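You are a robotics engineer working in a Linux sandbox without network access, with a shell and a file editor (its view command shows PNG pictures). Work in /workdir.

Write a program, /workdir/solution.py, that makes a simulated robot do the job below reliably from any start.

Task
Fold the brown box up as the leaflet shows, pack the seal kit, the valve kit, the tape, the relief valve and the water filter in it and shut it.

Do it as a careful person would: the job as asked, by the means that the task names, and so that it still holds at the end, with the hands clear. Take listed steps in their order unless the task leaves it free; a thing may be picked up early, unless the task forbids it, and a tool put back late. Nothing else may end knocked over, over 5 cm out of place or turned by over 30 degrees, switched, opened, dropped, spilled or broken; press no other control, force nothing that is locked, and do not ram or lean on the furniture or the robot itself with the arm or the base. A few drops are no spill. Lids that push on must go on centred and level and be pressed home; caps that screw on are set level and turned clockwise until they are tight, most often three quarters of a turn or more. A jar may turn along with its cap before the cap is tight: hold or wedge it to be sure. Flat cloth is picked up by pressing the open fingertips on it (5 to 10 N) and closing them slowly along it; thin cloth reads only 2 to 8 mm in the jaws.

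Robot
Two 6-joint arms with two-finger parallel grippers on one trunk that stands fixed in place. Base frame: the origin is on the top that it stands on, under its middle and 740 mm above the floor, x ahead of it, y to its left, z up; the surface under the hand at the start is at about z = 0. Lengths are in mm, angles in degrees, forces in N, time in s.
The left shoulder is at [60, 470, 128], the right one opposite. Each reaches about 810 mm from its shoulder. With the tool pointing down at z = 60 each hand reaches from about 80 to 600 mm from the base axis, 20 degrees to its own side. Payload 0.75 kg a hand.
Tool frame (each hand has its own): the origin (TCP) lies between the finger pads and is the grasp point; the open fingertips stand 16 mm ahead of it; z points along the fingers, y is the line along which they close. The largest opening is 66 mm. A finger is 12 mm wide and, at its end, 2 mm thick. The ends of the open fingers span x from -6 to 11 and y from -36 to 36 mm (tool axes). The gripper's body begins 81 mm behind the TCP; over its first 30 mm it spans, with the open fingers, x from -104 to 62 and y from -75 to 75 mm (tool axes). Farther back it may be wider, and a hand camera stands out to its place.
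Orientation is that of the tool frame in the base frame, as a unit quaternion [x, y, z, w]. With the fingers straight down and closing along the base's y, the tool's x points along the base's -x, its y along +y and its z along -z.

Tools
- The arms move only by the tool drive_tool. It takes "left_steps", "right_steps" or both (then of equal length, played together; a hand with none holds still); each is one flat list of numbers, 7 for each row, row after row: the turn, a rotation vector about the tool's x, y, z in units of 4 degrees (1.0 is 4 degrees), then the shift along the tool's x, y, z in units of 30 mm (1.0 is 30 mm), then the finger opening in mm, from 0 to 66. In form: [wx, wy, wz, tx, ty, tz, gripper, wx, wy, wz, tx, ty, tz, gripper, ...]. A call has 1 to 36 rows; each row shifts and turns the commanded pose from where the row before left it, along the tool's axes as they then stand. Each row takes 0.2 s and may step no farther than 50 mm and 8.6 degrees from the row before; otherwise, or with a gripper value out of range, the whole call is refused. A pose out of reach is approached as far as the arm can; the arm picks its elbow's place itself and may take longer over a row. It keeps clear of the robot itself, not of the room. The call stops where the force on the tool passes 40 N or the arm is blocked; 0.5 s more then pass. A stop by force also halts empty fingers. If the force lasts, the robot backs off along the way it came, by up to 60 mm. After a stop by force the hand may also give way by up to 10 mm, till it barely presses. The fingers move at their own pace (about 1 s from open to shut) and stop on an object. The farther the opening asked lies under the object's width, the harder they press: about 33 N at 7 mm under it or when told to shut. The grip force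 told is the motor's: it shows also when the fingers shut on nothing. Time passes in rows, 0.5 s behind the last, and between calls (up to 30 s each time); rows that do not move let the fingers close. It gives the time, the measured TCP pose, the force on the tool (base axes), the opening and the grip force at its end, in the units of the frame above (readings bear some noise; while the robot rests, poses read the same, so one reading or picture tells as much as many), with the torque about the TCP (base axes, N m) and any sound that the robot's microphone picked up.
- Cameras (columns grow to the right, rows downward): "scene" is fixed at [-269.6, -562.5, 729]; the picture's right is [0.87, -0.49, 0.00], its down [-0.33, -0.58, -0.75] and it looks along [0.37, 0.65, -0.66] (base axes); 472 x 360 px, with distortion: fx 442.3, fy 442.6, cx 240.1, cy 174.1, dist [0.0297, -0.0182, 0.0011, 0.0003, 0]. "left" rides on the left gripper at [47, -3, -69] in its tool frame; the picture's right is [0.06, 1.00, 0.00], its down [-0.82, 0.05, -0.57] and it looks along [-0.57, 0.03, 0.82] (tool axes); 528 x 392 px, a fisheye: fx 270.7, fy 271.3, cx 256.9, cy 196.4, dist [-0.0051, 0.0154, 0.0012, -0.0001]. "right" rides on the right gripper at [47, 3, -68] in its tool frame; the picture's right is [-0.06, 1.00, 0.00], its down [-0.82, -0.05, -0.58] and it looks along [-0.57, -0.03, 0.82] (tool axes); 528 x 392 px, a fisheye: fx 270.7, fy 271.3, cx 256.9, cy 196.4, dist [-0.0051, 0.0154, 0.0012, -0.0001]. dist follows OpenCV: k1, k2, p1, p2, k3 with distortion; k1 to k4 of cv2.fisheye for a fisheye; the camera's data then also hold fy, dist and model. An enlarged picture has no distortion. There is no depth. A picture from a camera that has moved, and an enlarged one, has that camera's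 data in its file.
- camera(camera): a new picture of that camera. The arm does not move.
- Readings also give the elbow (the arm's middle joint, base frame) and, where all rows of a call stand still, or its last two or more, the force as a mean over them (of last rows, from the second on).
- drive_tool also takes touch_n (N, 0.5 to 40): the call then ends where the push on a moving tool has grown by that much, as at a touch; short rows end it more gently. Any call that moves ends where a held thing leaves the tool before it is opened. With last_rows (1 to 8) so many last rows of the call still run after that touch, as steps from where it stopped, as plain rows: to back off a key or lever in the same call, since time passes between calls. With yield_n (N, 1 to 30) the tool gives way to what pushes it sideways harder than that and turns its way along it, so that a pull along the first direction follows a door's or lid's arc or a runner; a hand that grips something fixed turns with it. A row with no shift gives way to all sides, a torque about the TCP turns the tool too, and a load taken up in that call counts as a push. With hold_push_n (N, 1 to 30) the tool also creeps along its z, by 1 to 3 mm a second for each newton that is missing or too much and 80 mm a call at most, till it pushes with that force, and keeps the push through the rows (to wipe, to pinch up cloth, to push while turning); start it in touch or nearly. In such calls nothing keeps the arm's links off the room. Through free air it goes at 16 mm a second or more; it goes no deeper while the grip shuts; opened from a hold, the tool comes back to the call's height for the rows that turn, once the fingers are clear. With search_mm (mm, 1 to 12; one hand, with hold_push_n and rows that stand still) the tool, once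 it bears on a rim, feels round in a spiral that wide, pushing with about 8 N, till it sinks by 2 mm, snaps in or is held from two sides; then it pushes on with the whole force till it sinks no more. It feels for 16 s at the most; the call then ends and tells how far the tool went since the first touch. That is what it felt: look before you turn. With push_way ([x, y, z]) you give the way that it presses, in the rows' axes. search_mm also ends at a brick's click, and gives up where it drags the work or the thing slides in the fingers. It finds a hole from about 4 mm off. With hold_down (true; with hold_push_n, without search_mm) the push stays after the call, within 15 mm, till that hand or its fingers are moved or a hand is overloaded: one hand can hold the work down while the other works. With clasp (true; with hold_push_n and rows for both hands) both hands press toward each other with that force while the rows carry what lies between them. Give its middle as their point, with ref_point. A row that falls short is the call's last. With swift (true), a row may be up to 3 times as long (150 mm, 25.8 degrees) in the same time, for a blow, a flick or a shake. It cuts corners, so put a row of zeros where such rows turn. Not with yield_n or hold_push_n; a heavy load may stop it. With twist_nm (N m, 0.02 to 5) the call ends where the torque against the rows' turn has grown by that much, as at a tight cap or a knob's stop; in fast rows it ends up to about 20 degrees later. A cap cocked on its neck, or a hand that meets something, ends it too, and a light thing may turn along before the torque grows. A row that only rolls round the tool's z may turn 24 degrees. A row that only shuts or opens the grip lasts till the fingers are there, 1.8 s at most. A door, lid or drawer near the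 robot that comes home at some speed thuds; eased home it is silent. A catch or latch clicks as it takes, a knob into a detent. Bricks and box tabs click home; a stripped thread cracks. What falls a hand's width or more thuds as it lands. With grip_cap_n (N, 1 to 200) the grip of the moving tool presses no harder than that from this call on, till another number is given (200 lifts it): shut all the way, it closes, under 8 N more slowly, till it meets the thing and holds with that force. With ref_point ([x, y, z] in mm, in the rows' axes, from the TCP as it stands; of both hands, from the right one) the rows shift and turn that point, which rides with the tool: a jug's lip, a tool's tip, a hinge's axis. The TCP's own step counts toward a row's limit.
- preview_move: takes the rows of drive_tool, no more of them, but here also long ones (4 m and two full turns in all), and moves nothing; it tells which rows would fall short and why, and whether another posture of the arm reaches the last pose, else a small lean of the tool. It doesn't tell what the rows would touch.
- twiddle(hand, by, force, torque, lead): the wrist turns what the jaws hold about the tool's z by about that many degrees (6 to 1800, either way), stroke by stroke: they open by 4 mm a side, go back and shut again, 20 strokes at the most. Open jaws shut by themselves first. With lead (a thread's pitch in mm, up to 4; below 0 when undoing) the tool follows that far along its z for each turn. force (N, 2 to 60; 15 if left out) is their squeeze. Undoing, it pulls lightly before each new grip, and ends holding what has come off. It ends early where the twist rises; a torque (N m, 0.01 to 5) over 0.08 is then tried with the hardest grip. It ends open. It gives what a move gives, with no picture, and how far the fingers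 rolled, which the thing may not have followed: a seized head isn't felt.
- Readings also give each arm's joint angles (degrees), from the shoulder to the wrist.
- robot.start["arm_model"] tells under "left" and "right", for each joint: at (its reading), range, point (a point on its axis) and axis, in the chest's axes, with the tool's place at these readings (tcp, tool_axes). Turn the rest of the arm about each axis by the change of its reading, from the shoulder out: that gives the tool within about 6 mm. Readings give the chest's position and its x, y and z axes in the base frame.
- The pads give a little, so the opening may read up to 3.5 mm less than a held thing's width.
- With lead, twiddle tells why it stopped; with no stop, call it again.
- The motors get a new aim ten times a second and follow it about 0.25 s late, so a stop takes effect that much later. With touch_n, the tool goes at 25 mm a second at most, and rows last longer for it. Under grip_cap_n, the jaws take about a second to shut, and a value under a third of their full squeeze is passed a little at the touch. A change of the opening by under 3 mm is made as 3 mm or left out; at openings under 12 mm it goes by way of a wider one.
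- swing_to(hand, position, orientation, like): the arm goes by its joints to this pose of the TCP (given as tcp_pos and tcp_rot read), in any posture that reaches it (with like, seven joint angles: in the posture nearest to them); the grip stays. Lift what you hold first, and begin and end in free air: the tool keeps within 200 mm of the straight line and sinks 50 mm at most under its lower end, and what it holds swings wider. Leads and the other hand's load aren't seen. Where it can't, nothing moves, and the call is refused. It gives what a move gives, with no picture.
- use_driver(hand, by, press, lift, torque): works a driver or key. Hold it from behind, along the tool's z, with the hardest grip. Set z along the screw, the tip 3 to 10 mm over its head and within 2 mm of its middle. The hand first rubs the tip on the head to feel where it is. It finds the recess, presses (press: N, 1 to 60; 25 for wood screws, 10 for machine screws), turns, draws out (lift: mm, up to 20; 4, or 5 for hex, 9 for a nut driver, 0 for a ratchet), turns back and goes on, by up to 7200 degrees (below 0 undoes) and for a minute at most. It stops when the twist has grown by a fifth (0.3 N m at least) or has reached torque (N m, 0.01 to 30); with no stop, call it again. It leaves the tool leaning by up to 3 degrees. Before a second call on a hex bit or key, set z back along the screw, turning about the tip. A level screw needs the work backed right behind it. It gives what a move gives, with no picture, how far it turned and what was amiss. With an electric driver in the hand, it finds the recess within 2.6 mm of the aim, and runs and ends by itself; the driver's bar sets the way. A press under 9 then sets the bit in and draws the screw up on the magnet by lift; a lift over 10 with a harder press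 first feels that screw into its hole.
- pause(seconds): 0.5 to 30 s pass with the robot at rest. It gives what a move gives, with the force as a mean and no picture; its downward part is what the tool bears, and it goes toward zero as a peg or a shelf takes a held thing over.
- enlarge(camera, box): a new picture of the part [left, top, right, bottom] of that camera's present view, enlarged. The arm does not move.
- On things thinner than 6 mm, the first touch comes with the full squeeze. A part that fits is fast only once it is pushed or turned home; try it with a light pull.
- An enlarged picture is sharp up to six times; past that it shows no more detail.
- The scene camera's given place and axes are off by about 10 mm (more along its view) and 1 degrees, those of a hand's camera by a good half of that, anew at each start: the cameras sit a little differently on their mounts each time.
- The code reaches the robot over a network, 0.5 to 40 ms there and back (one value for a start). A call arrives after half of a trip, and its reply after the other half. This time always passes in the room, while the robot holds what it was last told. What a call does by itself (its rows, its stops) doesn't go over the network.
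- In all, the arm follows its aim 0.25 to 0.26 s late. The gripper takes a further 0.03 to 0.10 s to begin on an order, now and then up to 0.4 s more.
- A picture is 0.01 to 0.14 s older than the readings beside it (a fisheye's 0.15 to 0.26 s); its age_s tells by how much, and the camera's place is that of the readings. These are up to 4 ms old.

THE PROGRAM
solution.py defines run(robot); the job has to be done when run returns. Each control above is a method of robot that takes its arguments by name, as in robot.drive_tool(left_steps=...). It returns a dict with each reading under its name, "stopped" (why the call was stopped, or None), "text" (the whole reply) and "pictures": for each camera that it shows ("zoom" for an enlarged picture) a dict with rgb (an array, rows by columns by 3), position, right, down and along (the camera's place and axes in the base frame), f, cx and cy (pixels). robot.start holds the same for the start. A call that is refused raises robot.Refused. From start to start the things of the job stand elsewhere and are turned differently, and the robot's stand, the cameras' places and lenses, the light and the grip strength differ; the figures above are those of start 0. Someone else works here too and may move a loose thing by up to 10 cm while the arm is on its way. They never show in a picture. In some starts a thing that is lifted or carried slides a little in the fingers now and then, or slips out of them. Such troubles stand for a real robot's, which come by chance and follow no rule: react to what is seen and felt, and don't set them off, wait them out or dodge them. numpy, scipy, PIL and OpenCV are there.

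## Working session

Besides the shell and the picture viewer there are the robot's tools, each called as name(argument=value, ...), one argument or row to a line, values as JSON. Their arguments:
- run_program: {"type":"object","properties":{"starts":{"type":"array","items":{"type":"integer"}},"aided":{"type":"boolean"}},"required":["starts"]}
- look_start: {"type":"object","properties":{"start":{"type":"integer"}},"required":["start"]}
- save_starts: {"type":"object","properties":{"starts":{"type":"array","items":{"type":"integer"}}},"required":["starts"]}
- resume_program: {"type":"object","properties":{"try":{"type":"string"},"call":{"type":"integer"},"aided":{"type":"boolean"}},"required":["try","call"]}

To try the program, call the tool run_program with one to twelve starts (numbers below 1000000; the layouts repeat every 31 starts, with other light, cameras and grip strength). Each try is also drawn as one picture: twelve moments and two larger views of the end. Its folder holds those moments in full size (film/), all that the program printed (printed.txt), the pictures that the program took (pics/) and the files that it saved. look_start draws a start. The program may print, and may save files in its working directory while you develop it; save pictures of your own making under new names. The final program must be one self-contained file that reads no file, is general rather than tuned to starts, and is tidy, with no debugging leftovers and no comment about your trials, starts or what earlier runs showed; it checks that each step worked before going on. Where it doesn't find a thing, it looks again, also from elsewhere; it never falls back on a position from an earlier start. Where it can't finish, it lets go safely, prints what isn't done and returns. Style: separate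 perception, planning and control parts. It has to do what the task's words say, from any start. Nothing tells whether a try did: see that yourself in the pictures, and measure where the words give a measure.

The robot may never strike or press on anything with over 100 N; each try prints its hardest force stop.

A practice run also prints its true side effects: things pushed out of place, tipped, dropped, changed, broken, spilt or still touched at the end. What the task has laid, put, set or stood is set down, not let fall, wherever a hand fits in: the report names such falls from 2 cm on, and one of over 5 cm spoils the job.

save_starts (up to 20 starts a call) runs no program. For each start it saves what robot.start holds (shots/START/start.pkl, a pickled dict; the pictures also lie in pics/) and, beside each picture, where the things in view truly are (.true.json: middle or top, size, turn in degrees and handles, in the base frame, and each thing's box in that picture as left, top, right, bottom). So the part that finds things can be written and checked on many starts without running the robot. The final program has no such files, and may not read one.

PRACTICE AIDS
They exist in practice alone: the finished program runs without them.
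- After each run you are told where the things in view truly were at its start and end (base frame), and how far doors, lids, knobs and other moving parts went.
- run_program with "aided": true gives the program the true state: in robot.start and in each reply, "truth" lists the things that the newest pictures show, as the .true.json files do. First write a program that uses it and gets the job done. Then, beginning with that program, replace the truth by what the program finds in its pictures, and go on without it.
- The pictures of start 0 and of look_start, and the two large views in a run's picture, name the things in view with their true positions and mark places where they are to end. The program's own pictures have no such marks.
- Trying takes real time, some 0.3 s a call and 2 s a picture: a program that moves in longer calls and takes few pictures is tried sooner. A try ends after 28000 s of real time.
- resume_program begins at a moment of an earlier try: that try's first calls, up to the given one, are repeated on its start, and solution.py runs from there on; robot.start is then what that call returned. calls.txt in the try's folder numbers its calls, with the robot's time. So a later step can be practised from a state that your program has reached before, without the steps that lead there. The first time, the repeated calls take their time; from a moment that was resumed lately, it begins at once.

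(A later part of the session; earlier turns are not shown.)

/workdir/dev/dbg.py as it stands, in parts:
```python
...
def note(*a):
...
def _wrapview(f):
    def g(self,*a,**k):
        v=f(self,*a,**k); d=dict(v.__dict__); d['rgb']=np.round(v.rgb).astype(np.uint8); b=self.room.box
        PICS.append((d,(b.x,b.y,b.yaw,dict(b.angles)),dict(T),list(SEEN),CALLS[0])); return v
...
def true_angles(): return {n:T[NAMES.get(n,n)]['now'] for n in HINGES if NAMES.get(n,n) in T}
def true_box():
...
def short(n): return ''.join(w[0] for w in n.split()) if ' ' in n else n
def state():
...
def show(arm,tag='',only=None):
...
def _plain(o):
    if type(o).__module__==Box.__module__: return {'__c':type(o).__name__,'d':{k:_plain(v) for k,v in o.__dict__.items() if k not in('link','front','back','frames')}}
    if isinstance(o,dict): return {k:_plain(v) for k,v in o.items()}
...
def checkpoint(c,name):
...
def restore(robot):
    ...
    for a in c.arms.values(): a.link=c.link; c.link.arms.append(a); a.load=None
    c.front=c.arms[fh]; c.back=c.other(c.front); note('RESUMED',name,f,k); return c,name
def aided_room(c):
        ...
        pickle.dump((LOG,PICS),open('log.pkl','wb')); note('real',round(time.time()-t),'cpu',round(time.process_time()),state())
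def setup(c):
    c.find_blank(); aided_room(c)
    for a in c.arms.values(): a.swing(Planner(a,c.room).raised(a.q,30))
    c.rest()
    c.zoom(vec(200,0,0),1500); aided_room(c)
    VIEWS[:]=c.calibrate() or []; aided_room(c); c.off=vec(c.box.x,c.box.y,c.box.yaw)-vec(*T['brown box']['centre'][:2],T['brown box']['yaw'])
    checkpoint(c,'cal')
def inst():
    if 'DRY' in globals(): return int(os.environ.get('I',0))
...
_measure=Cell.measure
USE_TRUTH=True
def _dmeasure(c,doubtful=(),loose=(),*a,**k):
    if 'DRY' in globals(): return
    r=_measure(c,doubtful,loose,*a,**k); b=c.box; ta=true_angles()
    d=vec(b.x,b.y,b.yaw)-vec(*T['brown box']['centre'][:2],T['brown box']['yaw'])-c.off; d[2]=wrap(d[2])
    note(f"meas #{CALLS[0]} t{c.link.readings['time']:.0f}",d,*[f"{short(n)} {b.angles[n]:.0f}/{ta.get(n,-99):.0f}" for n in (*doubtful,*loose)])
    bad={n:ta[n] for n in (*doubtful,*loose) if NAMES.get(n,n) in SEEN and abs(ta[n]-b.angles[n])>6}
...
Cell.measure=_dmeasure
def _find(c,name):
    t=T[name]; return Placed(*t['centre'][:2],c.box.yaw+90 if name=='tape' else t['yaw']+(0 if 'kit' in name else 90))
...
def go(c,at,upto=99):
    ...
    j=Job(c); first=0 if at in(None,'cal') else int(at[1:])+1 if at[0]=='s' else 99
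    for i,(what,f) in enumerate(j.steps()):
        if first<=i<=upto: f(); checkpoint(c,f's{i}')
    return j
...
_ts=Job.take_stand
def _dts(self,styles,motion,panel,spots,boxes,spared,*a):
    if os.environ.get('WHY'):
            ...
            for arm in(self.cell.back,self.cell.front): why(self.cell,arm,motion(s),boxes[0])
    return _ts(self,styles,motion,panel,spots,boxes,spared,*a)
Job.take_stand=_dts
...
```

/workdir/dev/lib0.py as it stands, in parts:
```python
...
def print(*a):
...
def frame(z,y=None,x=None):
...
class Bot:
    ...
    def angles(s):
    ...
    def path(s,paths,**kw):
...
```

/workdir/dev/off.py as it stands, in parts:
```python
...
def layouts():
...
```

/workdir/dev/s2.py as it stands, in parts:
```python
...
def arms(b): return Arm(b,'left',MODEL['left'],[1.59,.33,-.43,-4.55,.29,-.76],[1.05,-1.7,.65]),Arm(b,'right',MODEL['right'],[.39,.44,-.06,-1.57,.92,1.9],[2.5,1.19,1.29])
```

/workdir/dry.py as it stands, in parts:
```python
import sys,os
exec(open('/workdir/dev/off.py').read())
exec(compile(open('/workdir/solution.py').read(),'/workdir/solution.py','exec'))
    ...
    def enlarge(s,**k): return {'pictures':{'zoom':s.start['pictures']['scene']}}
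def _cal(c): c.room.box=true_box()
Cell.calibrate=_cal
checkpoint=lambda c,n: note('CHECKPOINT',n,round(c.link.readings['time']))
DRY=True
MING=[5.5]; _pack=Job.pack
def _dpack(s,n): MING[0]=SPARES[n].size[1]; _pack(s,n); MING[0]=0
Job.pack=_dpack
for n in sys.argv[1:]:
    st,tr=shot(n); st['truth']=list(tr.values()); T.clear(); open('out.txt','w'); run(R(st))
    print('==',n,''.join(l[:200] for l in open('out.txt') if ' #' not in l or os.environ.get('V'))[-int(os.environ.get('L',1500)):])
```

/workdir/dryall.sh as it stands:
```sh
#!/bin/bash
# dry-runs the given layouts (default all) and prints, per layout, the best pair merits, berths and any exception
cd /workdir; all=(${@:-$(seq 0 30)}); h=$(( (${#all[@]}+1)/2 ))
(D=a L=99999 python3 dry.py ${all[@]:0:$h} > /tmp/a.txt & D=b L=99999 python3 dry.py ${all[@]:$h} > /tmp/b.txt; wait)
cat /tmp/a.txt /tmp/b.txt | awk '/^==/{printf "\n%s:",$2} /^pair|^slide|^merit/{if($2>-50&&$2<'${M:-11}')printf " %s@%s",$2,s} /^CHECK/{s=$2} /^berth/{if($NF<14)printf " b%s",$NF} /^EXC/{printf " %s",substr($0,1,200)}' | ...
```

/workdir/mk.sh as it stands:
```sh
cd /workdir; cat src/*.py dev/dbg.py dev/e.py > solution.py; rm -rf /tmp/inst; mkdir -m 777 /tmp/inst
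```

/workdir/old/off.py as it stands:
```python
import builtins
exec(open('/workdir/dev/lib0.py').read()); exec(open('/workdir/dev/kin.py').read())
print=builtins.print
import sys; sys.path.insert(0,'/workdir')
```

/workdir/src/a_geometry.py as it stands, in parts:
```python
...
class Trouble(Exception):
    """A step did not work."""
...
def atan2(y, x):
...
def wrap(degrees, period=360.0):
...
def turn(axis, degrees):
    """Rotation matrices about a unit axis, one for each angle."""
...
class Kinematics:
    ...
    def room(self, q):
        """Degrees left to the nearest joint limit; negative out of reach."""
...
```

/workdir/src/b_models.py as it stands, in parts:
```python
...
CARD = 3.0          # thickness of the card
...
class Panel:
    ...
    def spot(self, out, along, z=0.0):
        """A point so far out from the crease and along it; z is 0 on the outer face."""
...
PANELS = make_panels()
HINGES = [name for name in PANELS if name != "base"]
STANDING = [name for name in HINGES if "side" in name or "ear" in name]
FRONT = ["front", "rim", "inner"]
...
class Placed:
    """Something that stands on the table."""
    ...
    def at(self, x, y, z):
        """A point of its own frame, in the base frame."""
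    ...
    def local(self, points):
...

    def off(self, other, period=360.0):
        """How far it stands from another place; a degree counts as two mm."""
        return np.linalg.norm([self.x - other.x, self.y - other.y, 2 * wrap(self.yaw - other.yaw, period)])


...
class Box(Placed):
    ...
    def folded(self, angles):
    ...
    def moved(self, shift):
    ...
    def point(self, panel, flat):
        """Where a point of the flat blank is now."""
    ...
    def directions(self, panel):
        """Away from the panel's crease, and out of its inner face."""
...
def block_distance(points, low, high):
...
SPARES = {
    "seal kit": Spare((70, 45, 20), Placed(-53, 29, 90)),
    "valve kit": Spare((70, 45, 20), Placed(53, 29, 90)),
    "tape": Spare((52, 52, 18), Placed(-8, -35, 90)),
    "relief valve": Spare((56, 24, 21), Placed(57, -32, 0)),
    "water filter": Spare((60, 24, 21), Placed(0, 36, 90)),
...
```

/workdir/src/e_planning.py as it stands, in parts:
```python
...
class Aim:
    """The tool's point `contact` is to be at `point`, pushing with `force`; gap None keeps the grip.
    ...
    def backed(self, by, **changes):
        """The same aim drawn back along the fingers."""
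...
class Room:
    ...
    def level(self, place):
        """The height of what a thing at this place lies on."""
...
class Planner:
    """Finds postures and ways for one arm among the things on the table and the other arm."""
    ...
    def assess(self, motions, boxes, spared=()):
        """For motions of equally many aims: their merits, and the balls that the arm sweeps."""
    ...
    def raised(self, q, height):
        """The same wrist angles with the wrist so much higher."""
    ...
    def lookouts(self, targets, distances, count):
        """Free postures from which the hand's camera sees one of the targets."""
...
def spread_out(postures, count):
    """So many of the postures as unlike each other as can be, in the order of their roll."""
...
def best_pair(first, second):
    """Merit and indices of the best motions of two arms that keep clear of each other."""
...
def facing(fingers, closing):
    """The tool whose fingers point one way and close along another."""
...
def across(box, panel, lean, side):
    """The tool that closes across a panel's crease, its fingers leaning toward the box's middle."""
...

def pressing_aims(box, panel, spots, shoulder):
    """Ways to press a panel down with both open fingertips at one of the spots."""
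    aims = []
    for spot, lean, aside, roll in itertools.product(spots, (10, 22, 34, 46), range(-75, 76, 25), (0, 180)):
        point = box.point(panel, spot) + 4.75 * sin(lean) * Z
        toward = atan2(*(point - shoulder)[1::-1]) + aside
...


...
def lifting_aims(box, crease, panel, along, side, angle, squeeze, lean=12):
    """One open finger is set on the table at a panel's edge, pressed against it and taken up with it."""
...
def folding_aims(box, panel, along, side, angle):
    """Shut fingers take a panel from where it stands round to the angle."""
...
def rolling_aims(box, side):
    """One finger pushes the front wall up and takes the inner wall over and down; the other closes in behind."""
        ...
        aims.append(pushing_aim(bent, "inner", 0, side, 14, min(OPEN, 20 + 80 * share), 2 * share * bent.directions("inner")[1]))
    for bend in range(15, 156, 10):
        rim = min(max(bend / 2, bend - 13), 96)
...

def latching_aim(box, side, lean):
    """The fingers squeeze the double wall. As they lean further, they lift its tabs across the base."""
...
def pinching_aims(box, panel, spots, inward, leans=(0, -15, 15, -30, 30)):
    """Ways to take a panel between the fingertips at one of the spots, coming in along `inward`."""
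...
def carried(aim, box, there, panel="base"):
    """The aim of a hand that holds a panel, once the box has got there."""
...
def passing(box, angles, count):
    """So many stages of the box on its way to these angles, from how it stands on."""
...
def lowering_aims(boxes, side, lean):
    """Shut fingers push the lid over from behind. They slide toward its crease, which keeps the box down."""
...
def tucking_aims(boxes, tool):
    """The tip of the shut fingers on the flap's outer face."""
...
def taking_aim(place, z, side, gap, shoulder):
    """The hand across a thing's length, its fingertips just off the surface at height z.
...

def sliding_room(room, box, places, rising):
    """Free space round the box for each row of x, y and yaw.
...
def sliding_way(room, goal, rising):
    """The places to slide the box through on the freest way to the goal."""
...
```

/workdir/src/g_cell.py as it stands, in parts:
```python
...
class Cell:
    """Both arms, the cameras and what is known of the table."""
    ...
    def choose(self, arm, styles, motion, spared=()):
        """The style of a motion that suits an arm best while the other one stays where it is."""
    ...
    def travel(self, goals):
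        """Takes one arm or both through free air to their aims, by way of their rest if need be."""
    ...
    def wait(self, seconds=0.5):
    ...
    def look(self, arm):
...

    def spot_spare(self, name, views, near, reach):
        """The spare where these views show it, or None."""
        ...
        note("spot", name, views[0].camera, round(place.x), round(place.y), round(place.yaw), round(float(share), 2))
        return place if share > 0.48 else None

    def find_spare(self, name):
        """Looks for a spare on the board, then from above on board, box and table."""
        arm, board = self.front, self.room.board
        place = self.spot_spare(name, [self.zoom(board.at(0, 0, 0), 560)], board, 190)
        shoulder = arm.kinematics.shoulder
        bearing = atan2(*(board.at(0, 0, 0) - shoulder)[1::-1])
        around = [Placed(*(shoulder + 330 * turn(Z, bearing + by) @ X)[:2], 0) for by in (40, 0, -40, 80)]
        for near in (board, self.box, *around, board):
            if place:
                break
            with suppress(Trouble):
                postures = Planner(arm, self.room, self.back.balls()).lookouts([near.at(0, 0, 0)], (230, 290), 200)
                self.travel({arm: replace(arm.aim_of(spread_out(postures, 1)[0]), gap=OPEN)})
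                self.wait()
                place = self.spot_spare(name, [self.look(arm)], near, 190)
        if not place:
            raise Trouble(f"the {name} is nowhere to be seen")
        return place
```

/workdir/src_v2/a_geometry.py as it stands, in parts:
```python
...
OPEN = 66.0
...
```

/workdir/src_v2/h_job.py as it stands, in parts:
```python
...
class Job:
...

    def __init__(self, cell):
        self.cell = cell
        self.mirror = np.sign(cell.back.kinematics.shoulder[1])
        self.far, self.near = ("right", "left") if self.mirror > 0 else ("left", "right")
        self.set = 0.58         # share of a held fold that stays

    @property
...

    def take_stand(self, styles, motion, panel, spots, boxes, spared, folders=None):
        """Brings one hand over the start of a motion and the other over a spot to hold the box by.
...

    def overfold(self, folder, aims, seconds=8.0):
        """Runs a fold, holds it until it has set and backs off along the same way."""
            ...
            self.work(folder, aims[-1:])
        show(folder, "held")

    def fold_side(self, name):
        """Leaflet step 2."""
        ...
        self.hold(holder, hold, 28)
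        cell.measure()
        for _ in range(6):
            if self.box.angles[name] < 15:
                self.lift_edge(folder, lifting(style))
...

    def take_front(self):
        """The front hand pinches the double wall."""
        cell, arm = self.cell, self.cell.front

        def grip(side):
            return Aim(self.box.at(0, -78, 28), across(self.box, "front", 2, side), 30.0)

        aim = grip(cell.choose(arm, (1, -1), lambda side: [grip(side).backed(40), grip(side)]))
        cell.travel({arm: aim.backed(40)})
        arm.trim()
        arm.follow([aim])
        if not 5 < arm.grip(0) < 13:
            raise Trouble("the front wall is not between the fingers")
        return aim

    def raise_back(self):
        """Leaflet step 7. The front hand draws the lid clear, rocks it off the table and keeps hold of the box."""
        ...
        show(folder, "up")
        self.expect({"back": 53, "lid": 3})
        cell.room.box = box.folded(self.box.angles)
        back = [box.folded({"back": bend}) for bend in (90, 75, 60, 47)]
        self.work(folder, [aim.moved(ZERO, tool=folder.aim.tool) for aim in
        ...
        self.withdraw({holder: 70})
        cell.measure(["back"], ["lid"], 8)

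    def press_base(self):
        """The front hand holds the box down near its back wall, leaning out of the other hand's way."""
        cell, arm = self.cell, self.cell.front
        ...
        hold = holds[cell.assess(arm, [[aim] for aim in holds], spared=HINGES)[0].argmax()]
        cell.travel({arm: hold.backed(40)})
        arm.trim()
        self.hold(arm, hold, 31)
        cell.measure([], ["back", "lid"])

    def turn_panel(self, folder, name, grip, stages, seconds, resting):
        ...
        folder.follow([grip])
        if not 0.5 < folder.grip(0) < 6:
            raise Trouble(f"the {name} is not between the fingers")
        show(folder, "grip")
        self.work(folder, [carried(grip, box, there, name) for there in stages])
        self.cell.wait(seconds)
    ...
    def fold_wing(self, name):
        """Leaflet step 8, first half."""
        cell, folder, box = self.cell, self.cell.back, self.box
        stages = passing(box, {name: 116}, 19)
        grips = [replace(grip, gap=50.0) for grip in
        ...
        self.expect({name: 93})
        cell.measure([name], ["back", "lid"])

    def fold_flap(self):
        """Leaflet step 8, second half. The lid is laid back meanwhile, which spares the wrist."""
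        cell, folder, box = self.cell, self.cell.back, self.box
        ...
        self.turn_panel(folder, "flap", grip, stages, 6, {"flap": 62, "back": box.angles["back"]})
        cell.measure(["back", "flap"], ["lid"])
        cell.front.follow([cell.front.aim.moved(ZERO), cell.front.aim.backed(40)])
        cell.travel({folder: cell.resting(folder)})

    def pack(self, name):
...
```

```bash
cd /workdir && cat > /tmp/ed.py <<'EOF'
import sys; sys.path.insert(0,'/workdir')
from sub import sub
F='/workdir/src/h_job.py'
def method(name,nxt,text):
    s=open(F).read(); a=s.index(f'    def {name}('); b=s.index(f'    def {nxt}(') if nxt else len(s)
    open(F,'w').write(s[:a]+text.lstrip('\n')+('\n' if nxt else '')+s[b:])
method('take_stand','work','''
    def take_stand(self, styles, motion, spots, press, boxes, spared, folders=None):
        """Brings one hand over the start of a motion while the other presses the base down at one of the spots.

        Gives the hand that is to move and the style of motion that suits it.
        """
        cell, motions, plans = self.cell, [motion(style) for style in styles], []
        for folder in folders or (cell.back, cell.front):
            holder = cell.other(folder)
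            holds = pressing_aims(boxes[0], spots, holder.kinematics.shoulder)
            merit, chosen, hold = best_pair(cell.assess(folder, motions, boxes[:1]),
                                            cell.assess(holder, [[aim] for aim in holds], boxes, spared))
            plans.append((merit, chosen, folder, holder, holds[hold]))
            if merit > 12:
                break
        merit, chosen, folder, holder, hold = max(plans, key=lambda plan: plan[0])
        if merit < -2:
            raise Trouble("the hands have no room to work together")
        cell.approach({folder: motions[chosen][0], holder: hold.moved(20 * Z)})
        self.hold(holder, carried(hold, boxes[0], self.box), press)
        return folder, styles[chosen]

    @staticmethod
    def hold(holder, aim, press):
        holder.follow([aim.moved(3 * Z), aim.moved(ZERO, speed=20), aim.moved(ZERO, force=-press * Z)])

    @staticmethod
    def check_grip(arm, name, least=0.8, most=6.0):
        if not least < arm.read("finger_gap") < most:
            raise Trouble(f"the {name} is not between the fingers")
''')
sub('src/e_planning.py','''def pressing_aims(box, panel, spots, shoulder):
    """Ways to press a panel down''','''def pressing_aims(box, spots, shoulder):
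    """Ways to press the base down''')
sub('src/e_planning.py','point = box.point(panel, spot) + 4.75','point = box.point("base", spot) + 4.75')
method('overfold','take_front','''
    def overfold(self, folder, name, style):
        """Pushes a side far over, holds it until the crease has set and backs off along the same way."""
        aims, outward = folding_aims(self.box, name, *style, 156), self.box.axes @ vec(*PANELS[name].outward, 0)
        folder.follow([aims[0].moved(12 * outward + 12 * Z)], rest=3)
        self.work(folder, [aims[0].moved(7 * outward)] + aims)
        show(folder, "over")
        for _ in range(3):
            self.cell.wait(2)
            folder.trim()
            self.work(folder, aims[-1:])
        show(folder, "held")
        self.expect({name: 91, **{ear: -36 for ear in PANELS if PANELS[ear].parent == name}})
        aims = folding_aims(self.box, name, *style, 156)
        self.work(folder, [aim.moved(4 * outward) for aim in aims[::-3]] + [aims[0].moved(12 * outward + 30 * Z)], 90)

    def fold_side(self, name):
        """Leaflet step 2."""
        cell = self.cell

        def lifting(style):
            return lifting_aims(self.box, name, name, *style, 48, (20, 17))

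        def motion(style):
            aims = folding_aims(self.box.folded({name: max(24, self.box.angles[name])}), name, *style, 156)[::3]
            aims = lifting(style)[::4] + aims if self.box.angles[name] < 15 else aims
            return [aims[0].moved(28 * Z)] + aims

        spots = [PANELS[name].spot(-inside, along, CARD) for inside in (105, 120, 135, 150) for along in (-15, 0, 15)]
        folder, style = self.take_stand(list(itertools.product((0, -15, 15), (1, -1))), motion, spots, 28,
                                        [self.box, self.box.folded({name: 156})], [])
        folds = 0
        for _ in range(6):
            if self.box.angles[name] < 15:
                self.lift_edge(folder, lifting(style))
                self.expect({name: 19})
            else:
                self.overfold(folder, name, style)
                folds += 1
            cell.measure([name])
            if folds and self.box.angles[name] > (82 if folds == 1 else 62):
                self.expect({name: 92})
                self.withdraw({cell.other(folder): 25, folder: 75})
                return
        raise Trouble(f"the {name} does not stand")

    def fold_ear(self, name):
        """Leaflet step 3."""
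        cell, wall = self.cell, PANELS[name].parent
        up = vec(*PANELS[wall].outward, 0)

        def plan(index):
            box = self.box.folded({name: max(0, self.box.angles[name])})
            grip = pinching_aims(box, name, [PANELS[name].spot(44, 0) + 7 * up], -up)[index]
            out, inner = box.directions(name)
            return (grip.moved(-24 * inner - 8 * out, gap=OPEN), replace(grip, gap=40.0),
                    [carried(grip, box, there, name) for there in passing(box, {name: 154}, 23)])

        def motion(index):
            astride, _, turning = plan(index)
            return [astride.backed(40)] + turning[::-4]

        spots = [vec(x, y, CARD) for x in (-45, 0, 45) for y in (-165, -110, -50, 0, 50, 110)]
        folder, index = self.take_stand(range(10), motion, spots, 18,
                                        [self.box.folded({name: angle}) for angle in (0, 154)], STANDING)
        astride, grip, turning = plan(index)
        folder.follow([astride.backed(30), astride, grip])
        folder.grip(0, grip_cap_n=10)
        show(folder, "grip")
        self.check_grip(folder, name)
        self.expect({name: 40})
        self.work(folder, turning)
        cell.wait(6)
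        show(folder, "held")
        self.check_grip(folder, name)
        self.expect({name: 89})
        folder.follow([aim for aim in turning[::-1] if aim.box.angles[name] > 88])
        folder.grip(26, grip_cap_n=200)
        folder.follow([folder.aim.backed(45)], 100)
        self.withdraw({cell.other(folder): 25})
        cell.measure()

    def lift_front(self):
        """Leaflet step 4."""
        cell = self.cell
        if sliding_room(cell.room, self.box, vec(self.box.x, self.box.y, self.box.yaw)[None], FRONT)[0] < 6:
            self.slide_to(170, 190, 0, FRONT)

        def lifting(box, side):
            if box.point("inner", PANELS["inner"].spot(50, 0))[2] < 7:
                return lifting_aims(box.folded({"front": 0}), "front", "inner", 0, side, 42, (14, 9))
            return lifting_aims(box, "front", "inner", 0, side, 84, (5, 0), lean=26)

        def motion(side):
            aims = lifting(self.box, side)
            return [aims[0].moved(25 * Z)] + aims[::4] + lifting(self.box.folded({"front": 9}), side)[::4]

        folder, side = self.take_stand((1, -1), motion, self.REAR_SPOTS, 26, [self.box], STANDING, [cell.front])
        for _ in range(6):
            self.lift_edge(folder, lifting(self.box, side))
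            self.expect({"front": 40 if self.box.angles["front"] > 3 else 9})
            cell.measure(["front"])
            if self.box.angles["front"] > 30:
                self.withdraw({cell.back: 70, folder: 75})
                return
        raise Trouble("the front wall does not rise")

    def roll_front(self):
        """Leaflet steps 5 and 6."""
        cell, outward = self.cell, self.box.axes @ -Y

        def motion(side):
            return [rolling_aims(self.box, side)[0].moved(16 * outward + 5 * Z)] + rolling_aims(self.box, side)[::3]

        folder, side = self.take_stand((1, -1), motion, self.REAR_SPOTS, 22, [self.box], STANDING, [cell.front])
        cell.measure([], ["front"])
        aims = rolling_aims(self.box, side)
        folder.follow([aims[0].moved(7 * outward)])
        self.work(folder, aims[:6])
        self.work(folder, aims[6:], 30)
        show(folder, "rolled")
        self.expect(self.LOCKED)
        clicks = 0
        for lean in (0, 9) * 5:
            if clicks < 2:
                clicks += folder.follow([latching_aim(self.box, side, lean)], 8, rest=2).count("click")
                show(folder, lean)
        folder.grip(30)
        self.withdraw({cell.back: 70, folder: 70})
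        cell.measure(["front"] if clicks < 2 else [])
        if self.box.angles["front"] < 82:
            self.expect({"rim": 45, "inner": 55})
            raise Trouble("the tabs have not clicked home")
        self.expect(self.LOCKED)
''')
sub('src/h_job.py','''        self.set = 0.58         # share of a held fold that stays
''','')
sub('src/h_job.py','''    def __init__(self, cell):
''','''    REAR_SPOTS = [vec(x, y, CARD) for x in (-55, -30, 0, 30, 55) for y in (20, 35, 45)]
    LOCKED = {"front": 90, "rim": 82, "inner": 98}

    def __init__(self, cell):
''')
method('take_front','raise_back','''
    def take_front(self):
        """The front hand pinches the double wall."""
        cell, arm = self.cell, self.cell.front

        def motion(side):
            grip = Aim(self.box.at(0, -78, 28), across(self.box, "front", 2, side), 30.0)
            return [grip.backed(40), grip]

        side = cell.choose(arm, (1, -1), motion)
        cell.approach({arm: motion(side)[0]})
        arm.follow(motion(side))
        arm.grip(0)
        self.check_grip(arm, "front wall", 5, 13)
        return motion(side)[1]
''')
sub('src/h_job.py','''        cell.measure()
        box, grip = self.box, self.take_front()
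''','''        grip, box = self.take_front(), self.box
''')
sub('src/h_job.py','''        self.expect({"back": 53, "lid": 3})
        cell.room.box = box.folded(self.box.angles)
''','''        cell.room.box = box.folded({"back": 44, "lid": 3})
''')
sub('src/h_job.py','''        cell.measure(["back"], ["lid"], 8)
''','''        cell.measure(["back"], ["lid"], 8)
        if self.box.angles["back"] + self.box.angles["lid"] < 22:
            raise Trouble("the back wall does not stand")
''')
sub('src/h_job.py','''        cell, arm = self.cell, self.cell.front
        holds = [aim for aim in pressing_aims(self.box, "base", [vec(0, 60, CARD)], arm.kinematics.shoulder)
                 if aim.tool[:, 2] @ self.box.axes @ Y > 0.33]''','''        cell, arm, box = self.cell, self.cell.front, self.box
        if arm.aim.force[2] < -20:
            return
        holds = [aim for aim in pressing_aims(box, [vec(0, 60, CARD)], arm.kinematics.shoulder)
                 if aim.tool[:, 2] @ box.axes @ Y > 0.33]''')
sub('src/h_job.py','''        cell.travel({arm: hold.backed(40)})
        arm.trim()
        self.hold(arm, hold, 31)
''','''        cell.approach({arm: hold.backed(40)})
        self.hold(arm, carried(hold, box, self.box), 31)
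''')
sub('src/h_job.py','''        if not 0.5 < folder.grip(0) < 6:
            raise Trouble(f"the {name} is not between the fingers")
        show(folder, "grip")
''','''        folder.grip(0)
        show(folder, "grip")
        self.check_grip(folder, name)
''')
sub('src/h_job.py','''        show(folder, "held")
        folder.follow([carried(grip, box, there, name) for there in passing''','''        show(folder, "held")
        self.check_grip(folder, name)
        folder.follow([carried(grip, box, there, name) for there in passing''')
sub('src/h_job.py','''        cell, folder, box = self.cell, self.cell.back, self.box
''','''        self.press_base()
        cell, folder, box = self.cell, self.cell.back, self.box
''',2)
sub('src/h_job.py','''        cell.measure([name], ["back", "lid"])
''','''        cell.measure([name], ["back", "lid"])
        if self.box.angles[name] < 78:
            raise Trouble(f"the {name} has sprung back")
''')
sub('src/h_job.py','''        cell.measure(["back", "flap"], ["lid"])
''','''        cell.measure(["back", "flap"], ["lid"])
        if self.box.angles["flap"] < 45:
            raise Trouble("the flap has sprung back")
''')
method('pack',None,'''
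    def reach_for(self, name, place):
        """Brings the open front hand over a spare and looks again from there; gives the aim to take it at."""
        cell, arm = self.cell, self.cell.front

        def taking(side):
            return taking_aim(place, cell.room.level(place), side, min(OPEN, SPARES[name].size[1] + 20),
                              arm.kinematics.shoulder)

        for _ in range(4):
            place = replace(place, yaw=self.box.yaw + 90) if name == "tape" else place
            side = cell.choose(arm, (1, -1), lambda side: [taking(side).backed(75), taking(side).backed(40)], HINGES)
            cell.travel({arm: taking(side).backed(75, gap=OPEN)})
            arm.trim()
            cell.wait()
            seen = cell.spot_spare(name, [cell.look(arm)], place, 110)
            if not seen:
                place = cell.hunt_spare(name)
                continue
            before, place = place, replace(seen, yaw=place.yaw + (name != "tape") * wrap(seen.yaw - place.yaw, 180))
            if place.off(before) < 25:
                return taking(side)
        raise Trouble(f"the {name} does not stay under the hand")

    def stow(self, name):
        """Carries the held spare to its berth and sets it down; gives the berth in the base frame."""
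        cell, arm, width = self.cell, self.cell.front, SPARES[name].size[1]
        berth = free_berth(name, self.packed)

        def motion(side):
            put = taking_aim(self.box.carrying(berth), CARD, side, width + 8, arm.kinematics.shoulder)
            return [put.backed(by, gap=None) for by in (70, 12, 0)]

        for _ in range(3):
            planned, arm.load = self.box, None
            side = cell.choose(arm, (1, -1), lambda side: [replace(aim, gap=width + 8) for aim in motion(side)], HINGES)
            arm.load = SPARES[name]
            cell.travel({arm: motion(side)[0]})
            cell.measure(slack=2)
            self.check_grip(arm, name, width - 8, width + 8)
            if self.box.off(planned) < 12:
                break
        arm.trim()
        arm.follow(motion(side)[:2])
        arm.trim()
        arm.follow(motion(side)[2:], 20)
        arm.load = None
        show(arm, "put", "x")
        arm.grip(width + 8, grip_cap_n=200)
        arm.follow(motion(side)[:1], 100, rest=1)
        return self.box.carrying(berth)

    def pack(self, name):
        cell, arm, width = self.cell, self.cell.front, SPARES[name].size[1]
        place = cell.find_spare(name)
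        if wall_room(name, self.box.within(place)) < 0:
            take = self.reach_for(name, place)
            arm.follow([take.backed(40), take.backed(25), replace(take, speed=40)], 100)
            arm.grip(0, grip_cap_n=20)
            show(arm, "took", "x")
            self.check_grip(arm, name, width - 8, width + 8)
            arm.load = SPARES[name]
            arm.shift(50 * Z, 100, gap=None)
            berth = self.stow(name)
            place = cell.spot_spare(name, [cell.look(arm)], berth, 20, 0.35) or cell.hunt_spare(name)
            if not cell.room.holds(place):
                raise Trouble(f"the {name} is not in the box")
        self.packed[name] = self.box.within(place)

    def tuck_lid(self):
        """The back hand lowers the lid; the front hand backs the box up, then bends the flap in."""
        cell, presser, tucker = self.cell, self.cell.back, self.cell.front
        cell.travel({tucker: cell.resting(tucker)})
        cell.measure([], ["back", "lid"])

        def lowering():
            return passing(self.box, {"back": 90}, 5) + passing(self.box.folded({"back": 90}), {"lid": 64}, 9)[1:]

        def tucking():
            bending = passing(lowering()[-1], {"flap": 112}, 7)
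            return bending + passing(bending[-1], {"lid": 80, "flap": 104}, 5)[1:]

        def stop(style):
            return Aim(self.box.at(0, -89, 38), self.box.axes @ facing(turn(X, style[0]) @ -Z, style[1] * X), 50.0)

        stand = cell.choose(tucker, list(itertools.product((45, 38), (1, -1))), lambda style: [
            replace(stop(style), box=lowering()[-1])] + tucking_aims(tucking(), stop(style).tool)[::3])
        style = cell.choose(presser, list(itertools.product((1, -1), (10, 0))), lambda s: lowering_aims(lowering(), *s))
        behind = 20 * self.box.axes @ Y + 22 * (self.box.angles["back"] + self.box.angles["lid"] > 90) * Z
        cell.approach({presser: lowering_aims(lowering(), *style)[0].moved(behind), tucker: stop(stand).backed(20)})
        tucker.follow([stop(stand)], 40)
        aims = lowering_aims(lowering(), *style)
        for part in (aims[:5], aims[5:9], aims[9:12], aims[12:]):
            presser.follow(part, 40)
            show(presser, "part")
            presser.trim()
        cell.room.box = lowering()[-1]
        tucker.follow([stop(stand).backed(40), tucking_aims(tucking(), tucker.aim.tool)[0].backed(35)])
        tucker.trim()
        cell.measure([], ["lid", "flap"])
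        aims = tucking_aims(tucking(), tucker.aim.tool)
        tucker.follow(aims[:7], 25)
        show(tucker, "tucked")
        together({tucker: aims[7:], presser: lowering_aims(tucking()[7:], *style)}, 20)
        show(presser, "in")
        tucker.shift(-30 * self.box.axes @ Y + 15 * Z)
        self.expect({"back": 90, "lid": 84, "flap": 92})
        return style

    def shut(self):
        """Leaflet step 9."""
        cell, presser = self.cell, self.cell.back

        def home(style):
            return lowering_aims([self.box.folded({"back": 90, "lid": 91})], *style)[0]

        if self.box.angles["back"] + self.box.angles["lid"] < 167:
            style = self.tuck_lid()
        else:
            style = cell.choose(presser, ((1, 0), (-1, 0)), lambda style: [home(style)])
            cell.approach({presser: home(style).moved(35 * Z)})
        for push in (0, 5, 10):
            presser.follow([replace(home(style), force=home(style).force - push * Z)], 20, rest=2)
            show(presser, "home")
            if presser.miss()[2] < 1.5:
                break
        self.expect({"back": 89, "lid": 91, "flap": 90})
        presser.follow([presser.aim.moved(ZERO), presser.aim.moved(80 * Z)], 30)
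        cell.wait(5)
        cell.measure(["lid"])
        if self.box.angles["lid"] < 86:
            raise Trouble("the lid is not down")

    def slide_to(self, x, y, yaw, rising):
        """Takes the box by its far side and slides it to where the `rising` panels have room."""
        cell, arm, wall = self.cell, self.cell.back, f"{self.far} side"
        goal = berth(cell.room, self.station(x, y, yaw), STANDING + rising)
        if self.box.off(goal) < 6:
            return
        places = sliding_way(cell.room, goal, [name for name in HINGES
                                               if self.box.point(name, PANELS[name].spot(30, 0))[2] > 4])

        def motion(index):
            grip = pinching_aims(self.box, wall, [PANELS[wall].spot(31, along) for along in (0, -30, 30)],
                                 -vec(*PANELS[wall].outward, 0))[index]
            return [grip.backed(45), grip] + [carried(grip, self.box, there.folded({wall: 94}), wall) for there in places]

        index = cell.assess(arm, [motion(index) for index in range(30)])[0].argmax()
        cell.approach({arm: motion(index)[0], cell.front: cell.resting(cell.front)})
        above, grip, *way = motion(index)
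        arm.follow([above.backed(-10), grip])
        arm.grip(0)
        self.check_grip(arm, wall)
        arm.follow([aim.moved(Z, gap=None) for aim in (grip, *way)], 70)
        show(arm, "slid")
        arm.grip(grip.gap)
        cell.room.box = goal
        arm.follow([arm.aim.backed(45)], 100)
        cell.measure(slack=8)
        if self.box.off(goal) > 16:
            raise Trouble("the box has not come along")

    def steps(self):
        """What is to be done, in order: its name, how, and which creases are in doubt if it fails."""
        near, far = self.near, self.far
        ears = [f"{near} front ear", f"{near} back ear", f"{far} back ear", f"{far} front ear"]
        return [(f"fold the {far} side up", partial(self.fold_side, f"{far} side"), [f"{far} side"]),
                ("slide the blank clear of the mast", partial(self.slide_to, 168, 210, 0, []), []),
                (f"fold the {near} side up", partial(self.fold_side, f"{near} side"), [f"{near} side"]),
                *[(f"fold the {ear} in", partial(self.fold_ear, ear), []) for ear in ears],
                ("fold the front wall up", self.lift_front, ["front"]),
                ("slide the lid clear of the arm", partial(self.slide_to, 175, 30, 5, HINGES), []),
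                ("roll the front wall over and lock it", self.roll_front, FRONT),
                ("fold the back wall up", self.raise_back, ["back"]),
                *[(f"fold the {side} wing in", partial(self.fold_wing, f"{side} wing"), ["back", f"{side} wing"])
                  for side in (near, far)],
                ("fold the flap in", self.fold_flap, ["back", "flap"]),
                *[(f"pack the {name}", partial(self.pack, name), []) for name in SPARES],
                ("shut the lid", self.shut, ["back", "lid", "flap"]),
                ("take the hands away", self.cell.rest, [])]

    def attempt(self, step, doubtful, tries=5):
        """Runs a step. Where it fails, lets go, looks at the box and runs it again."""
        for left in reversed(range(tries)):
            try:
                return step()
            except Trouble as trouble:
                trace(trouble)
                if not left:
                    raise
                print(f"Trying again: {trouble}.")
                self.cell.room.box = replace(self.box, tip=0.0, z=0.0)
                self.cell.let_go()
                self.cell.measure(doubtful, slack=8)


def run(robot):
    cell = Cell(robot)
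    undone = ["fold the box", "pack it", "shut it"]
    try:
        cell.get_ready()
        job = Job(cell)
        undone = [name for name, _, _ in job.steps()]
        for name, step, doubtful in job.steps():
            job.attempt(step, doubtful)
            undone.remove(name)
        print("The box is folded, packed and shut.")
    except Trouble as trouble:
        cell.let_go()
        with suppress(Trouble):
            cell.rest()
        print(f"Stopped because {trouble}. Not done: {'; '.join(undone)}.")
''')
sub('src/h_job.py','''else ("left", "right")
''','''else ("left", "right")
        self.packed = {}        # places of the spares that are in, in the box's frame
''')
sub('src/b_models.py','''    def off(self''','''    def carrying(self, place):
        """A place in its own frame, in the base frame."""
        return Placed(*self.at(place.x, place.y, 0)[:2], self.yaw + place.yaw)

    def within(self, place):
        return Placed(*self.local(place.at(0, 0, 0))[:2], place.yaw - self.yaw)

    def off(self''')
sub('src/b_models.py','def off(self, other, period=360.0):','def off(self, other):'); sub('src/b_models.py','other.yaw, period)','other.yaw)')
sub('src/e_planning.py','''def sliding_room(''','''def footprint(name, place, fingers=0.0):
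    """Points over a spare, and so far out to both sides of its middle."""
    length, width, _ = SPARES[name].size
    spots = [(x * length, y * width) for x in np.linspace(-0.5, 0.5, 5) for y in np.linspace(-0.5, 0.5, 4)]
    return np.array([place.at(x, y, 0) for x, y in spots + [(0, side * (width / 2 + fingers)) for side in (1, -1)]])


def wall_room(name, place):
    """How far a spare at this place of the box's frame is out of the way of walls, wings and flap."""
    return -block_distance(footprint(name, place), vec(-96, -66, -99), vec(96, 75, 99)).max()


def free_berth(name, packed):
    """The spare's own berth, or the nearest free place if another one has come to lie there."""
    def merit(place):
        points = footprint(name, place, 7)
        free = [block_distance(there.local(points), -vec(*SPARES[other].size) / 2, vec(*SPARES[other].size) / 2).min()
                for other, there in packed.items()]
        return min(3, wall_room(name, place), *free) - 0.02 * place.off(own)

    own = SPARES[name].berth
    if merit(own) > 0:
        return own
    return max((Placed(*place) for place in itertools.product(range(-60, 61, 6), range(-40, 49, 6), (0, 90))), key=merit)


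def sliding_room(''')
sub('src/e_planning.py','for bend in range(15, 156, 10):','for bend in range(155, int(max(14, min(box.angles["rim"] + box.angles["inner"], 120))), -10)[::-1]:')
f='src/g_cell.py'
sub(f,'def spot_spare(self, name, views, near, reach):','def spot_spare(self, name, views, near, reach, needed=0.48):'); sub(f,'share > 0.48 else','share > needed else')
s=open('/workdir/'+f).read(); a=s.index('    def find_spare')
s=s[:a]+'''    def find_spare(self, name):
        board = self.room.board
        return self.spot_spare(name, [self.zoom(board.at(0, 0, 0), 560)], board, 170) or self.hunt_spare(name)

    def hunt_spare(self, name):
        """The front hand looks for a spare from above: on the board, in the box and on the table round them."""
        arm, board = self.front, self.room.board
        shoulder = arm.kinematics.shoulder
        bearing = atan2(*(board.at(0, 0, 0) - shoulder)[1::-1])
        around = [Placed(*(shoulder + 330 * turn(Z, bearing + by) @ X)[:2], 0) for by in (-40, 0, 40)]
        for near in (board, self.box, *around, self.box, board):
            with suppress(Trouble):
                postures = Planner(arm, self.room, self.back.balls()).lookouts([near.at(0, 0, 0)], (230, 290), 200)
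                self.travel({arm: replace(arm.aim_of(spread_out(postures, 1)[0]), gap=OPEN)})
                self.wait()
                if place := self.spot_spare(name, [self.look(arm)], near, 190):
                    return place
        raise Trouble(f"the {name} is nowhere to be seen")
'''
open('/workdir/'+f,'w').write(s)
# dev harness
f='dev/dbg.py'
s=open('/workdir/'+f).read(); a=s.index('def setup(c):'); b=s.index('def inst()')
s=s[:a]+'''def setup(c):
    c.get_ready(); c.off=vec(c.box.x,c.box.y,c.box.yaw)-vec(*T['brown box']['centre'][:2],T['brown box']['yaw']) if T else None
    note('ready',c.off,*[(a,vec(*astuple(getattr(c.room,a)))-(vec(*T[n]['centre'][:2],T[n]['yaw']) if n in T else 0)) for n,a in(('box leaflet','leaflet'),('spares board','board'))])
    checkpoint(c,'cal')
def trace(t): note('TROUBLE',f'#{CALLS[0]}',str(t)[:90],'|',' < '.join(f.name for f in traceback.extract_tb(t.__traceback__)[:0:-1]),state())
from dataclasses import astuple
'''+s[b:]
a=s.index('def _find(c'); b=s.index('def go(')
s=s[:a]+s[b:]
s=s.replace('for i,(what,f) in','for i,(what,f,d) in').replace('upto: f(); checkpoint','upto: j.attempt(f,d); checkpoint').replace('USE_TRUTH=True','USE_TRUTH=False')
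s=s.replace("b=c.box; ta=true_angles()\n","b=c.box; ta=true_angles()\n    if not T: return note(f\"meas #{CALLS[0]} t{c.link.readings['time']:.0f}\",vec(b.x,b.y,b.yaw),*[f\"{short(n)} {b.angles[n]:.0f}\" for n in (*doubtful,*loose)])\n")
s=s.replace("d=dict(v.__dict__);","d=dict(v.__dict__,maps={});").replace("not in('link','front','back','frames')","not in('link','front','back','frames','maps')").replace("c.front=c.arms[fh];","c.scene.maps={}; c.front=c.arms[fh];")
s=s.replace("def _dts(self,styles,motion,panel,spots,boxes,spared,*a):","def _dts(self,styles,motion,spots,press,boxes,spared,*a):").replace("_ts(self,styles,motion,panel,spots,boxes,spared,*a)","_ts(self,styles,motion,spots,press,boxes,spared,*a)")
open('/workdir/'+f,'w').write(s)
s=open('/workdir/dry.py').read()
s=s.replace('''def _cal(c): c.room.box=true_box()
Cell.calibrate=_cal
''','''def _ready(c):
    c.room.box=box=true_box(); aided_room(c); c.back,c.front=sorted(c.arms.values(),key=lambda arm:-box.local(arm.kinematics.shoulder)[1])
    c.room.doubt=25
    for a in c.arms.values(): a.swing(Planner(a,c.room).raised(a.q,30))
    c.rest(); n=len(c.view_blank()); c.rest(); c.room.doubt=0
    if n<10: note('EXC views',n)
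Cell.get_ready=_ready
def _find(c,name,*a):
    t=T[name]; return a[1] if a and c.room.holds(a[1]) else Placed(*t['centre'][:2],t['yaw']+(0 if 'kit' in name else 90))
Cell.find_spare=Cell.spot_spare=_find
if not os.path.exists('/tmp/layouts.pkl'): pickle.dump({k:{n:l[0][1] for n,l in v.items()} for k,v in layouts().items()},open('/tmp/layouts.pkl','wb'))
LAY=pickle.load(open('/tmp/layouts.pkl','rb'))
for k,p in {2:(-190,-7,89),11:(-198,13,88),16:(-205,-22,95)}.items(): LAY[k]['box leaflet']=dict(name='box leaflet',centre=[*p[:2],130],yaw=p[2])
''').replace("st['truth']=list(tr.values())","st['truth']=list(LAY[int(n)%31].values())")
open('/workdir/dry.py','w').write(s)
sub('dryall.sh','/^EXC/','/^EXC|^TROUBLE/')
sub('dryall.sh','substr($0,1,200)','substr($0,1,90)')
EOF
python3 /tmp/ed.py && ./mk.sh && L=2500 python3 dry.py 0 | tr '\n' ';' | cut -c1-2500
```

```text
Trying again: the hands have no room to work together.;Trying again: the hands have no room to work together.;Trying again: the hands have no room to work together.;Trying again: the hands have no room to work together.;== 0 ready [0. 0. 0.] ('leaflet', array([0., 0., 0.])) ('board', array([0., 0., 0.]));CHECKPOINT cal 58;pair 10.3 8.6 16.3;pair -64.1 -84.5 16.7;CHECKPOINT s0 86;berth [151.  206.5  -2.5] 14;way [115.  183.2   2.8] 14;CHECKPOINT s1 99;pair 16.4 16.3 16.1;CHECKPOINT s2 127;pair -27.2 -35.9 13.4;pair -150.7 -192.7 16.7;pair -27.0 -35.7 13.5;pair -150.7 -192.7 16.5;pair -26.9 -35.4 13.5;pair -150.7 -192.6 16.2;pair -26.7 -35.2 13.5;pair -150.7 -192.6 16.0;pair -26.7 -35.2 13.5;pair -150.7 -192.6 16.0;EXC take_stand:1769 < _dts:2400 < fold_ear:1869 < attempt:2254 < go:2382 < exp:2409 < run:2351 Trouble: the hands have no room to work together;real 14 cpu 15 [79 160 8] ;;
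```

```bash
cd /workdir && sed -i 's/+ turning\[::-4\]/+ turning[:1] + turning[2::4]/' src/h_job.py && ./mk.sh && L=2500 python3 dry.py 0 | tr '\n' ';' | sed 's/CHECKPOINT//g' | cut -c200-1500; time M=6 ./dryall.sh
```

```text
s1 99;pair 16.4 16.3 16.1; s2 127;pair 15.9 15.6 16.2; s3 154;pair 9.7 7.6 17.8;pair -64.0 -84.4 16.7; s4 179;pair 16.9 16.6 17.8; s5 204;pair 16.0 16.2 15.9; s6 234;berth [170. 190.   0.] 14;way [160.5 198.2  -1.2] 14;pair 16.0 15.9 15.7; s7 277;berth [175.   36.5   4.5] 0;way [172.5 113.2   2.2] 0; s8 291;pair 15.0 14.5 16.4; s9 312;merit 17.9 -1;merit 16.7 (50, 1, 0); s10 346;merit -2.4 0; s11 382;merit -3.8 1; s12 413;merit 16.8 (40, 1, 30); s13 432;merit 16.4 -1;merit 7.4 1; s14 454;merit 15.6 -1;merit 4.0 1; s15 476;merit 16.4 1;merit 17.2 1; s16 492;merit 16.0 -1;merit 8.3 -1; s17 509;merit 16.0 1;merit 15.1 1; s18 527;merit 13.1 (38, -1);merit 16.8 (1, 0); s19 564; s20 568;real 22 cpu 23 [79 160 8] ;;

0: b0 -2.4@s10 -3.8@s11 4.0@s14
1: EXC check_grip:1781 < slide_to:2221 < attempt:2254 < go:2382 < exp:2409 < run:2351 Trouble
2: EXC check_grip:1781 < slide_to:2221 < attempt:2254 < go:2382 < exp:2409 < run:2351 Trouble
3: EXC check_grip:1781 < slide_to:2221 < attempt:2254 < go:2382 < exp:2409 < run:2351 Trouble
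4: EXC check_grip:1781 < slide_to:2221 < attempt:2254 < go:2382 < exp:2409 < run:2351 Trouble
5: EXC check_grip:1781 < slide_to:2221 < attempt:2254 < go:2382 < exp:2409 < run:2351 Trouble
6: EXC check_grip:1781 < slide_to:2221 < attempt:2254 < go:2382 < exp:2409 < run:2351 Trouble
7: EXC check_grip:1781 < slide_to:2221 < attempt:2254 < go:2382 < exp:2409 < run:2351 Trouble
8: EXC check_grip:1781 < slide_to:2221 < attempt:2254 < go:2382 < exp:2409 < run:2351 Trouble
9: EXC check_grip:1781 < slide_to:2221 < attempt:2254 < go:2382 < exp:2409 < run:2351 Trouble
10: EXC check_grip:1781 < slide_to:2221 < attempt:2254 < go:2382 < exp:2409 < run:2351 Trouble
11: EXC check_grip:1781 < slide_to:2221 < attempt:2254 < go:2382 < exp:2409 < run:2351 Trouble
12: EXC check_grip:1781 < slide_to:2221 < attempt:2254 < go:2382 < exp:2409 < run:2351 Trouble
13: EXC check_grip:1781 < slide_to:2221 < attempt:2254 < go:2382 < exp:2409 < run:2351 Trouble
14: EXC check_grip:1781 < slide_to:2221 < attempt:2254 < go:2382 < exp:2409 < run:2351 Trouble
15: EXC check_grip:1781 < slide_to:2221 < attempt:2254 < go:2382 < exp:2409 < run:2351 Trouble
16: -2.4@s10 -2.1@s11 5.5@s13
17: EXC check_grip:1781 < slide_to:2221 < attempt:2254 < go:2382 < exp:2409 < run:2351 Trouble
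18: EXC check_grip:1781 < slide_to:2221 < attempt:2254 < go:2382 < exp:2409 < run:2351 Trouble
19: -1.3@cal EXC check_grip:1781 < slide_to:2221 < attempt:2254 < go:2382 < exp:2409 < run:2351 Trouble
20: EXC check_grip:1781 < slide_to:2221 < attempt:2254 < go:2382 < exp:2409 < run:2351 Trouble
21: EXC check_grip:1781 < slide_to:2221 < attempt:2254 < go:2382 < exp:2409 < run:2351 Trouble
22: 2.2@cal EXC check_grip:1781 < slide_to:2221 < attempt:2254 < go:2382 < exp:2409 < run:2351 Trouble
23: EXC check_grip:1781 < slide_to:2221 < attempt:2254 < go:2382 < exp:2409 < run:2351 Trouble
24: EXC check_grip:1781 < slide_to:2221 < attempt:2254 < go:2382 < exp:2409 < run:2351 Trouble
25: EXC check_grip:1781 < slide_to:2221 < attempt:2254 < go:2382 < exp:2409 < run:2351 Trouble
26: EXC check_grip:1781 < slide_to:2221 < attempt:2254 < go:2382 < exp:2409 < run:2351 Trouble
27: EXC check_grip:1781 < slide_to:2221 < attempt:2254 < go:2382 < exp:2409 < run:2351 Trouble
28: EXC check_grip:1781 < slide_to:2221 < attempt:2254 < go:2382 < exp:2409 < run:2351 Trouble
29: EXC check_grip:1781 < slide_to:2221 < attempt:2254 < go:2382 < exp:2409 < run:2351 Trouble
30: EXC check_grip:1781 < slide_to:2221 < attempt:2254 < go:2382 < exp:2409 < run:2351 Trouble

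real	2m46.476s
user	4m58.036s
sys	0m10.137s
```

```bash
cd /workdir && sed -i 's/_pack(s,n); MING\[0\]=0/_pack(s,n); MING[0]=5.5/' dry.py
(M=5 ./dryall.sh > /tmp/dryall.txt 2>&1 &) ; sleep 1
```

```text
(no output)
```

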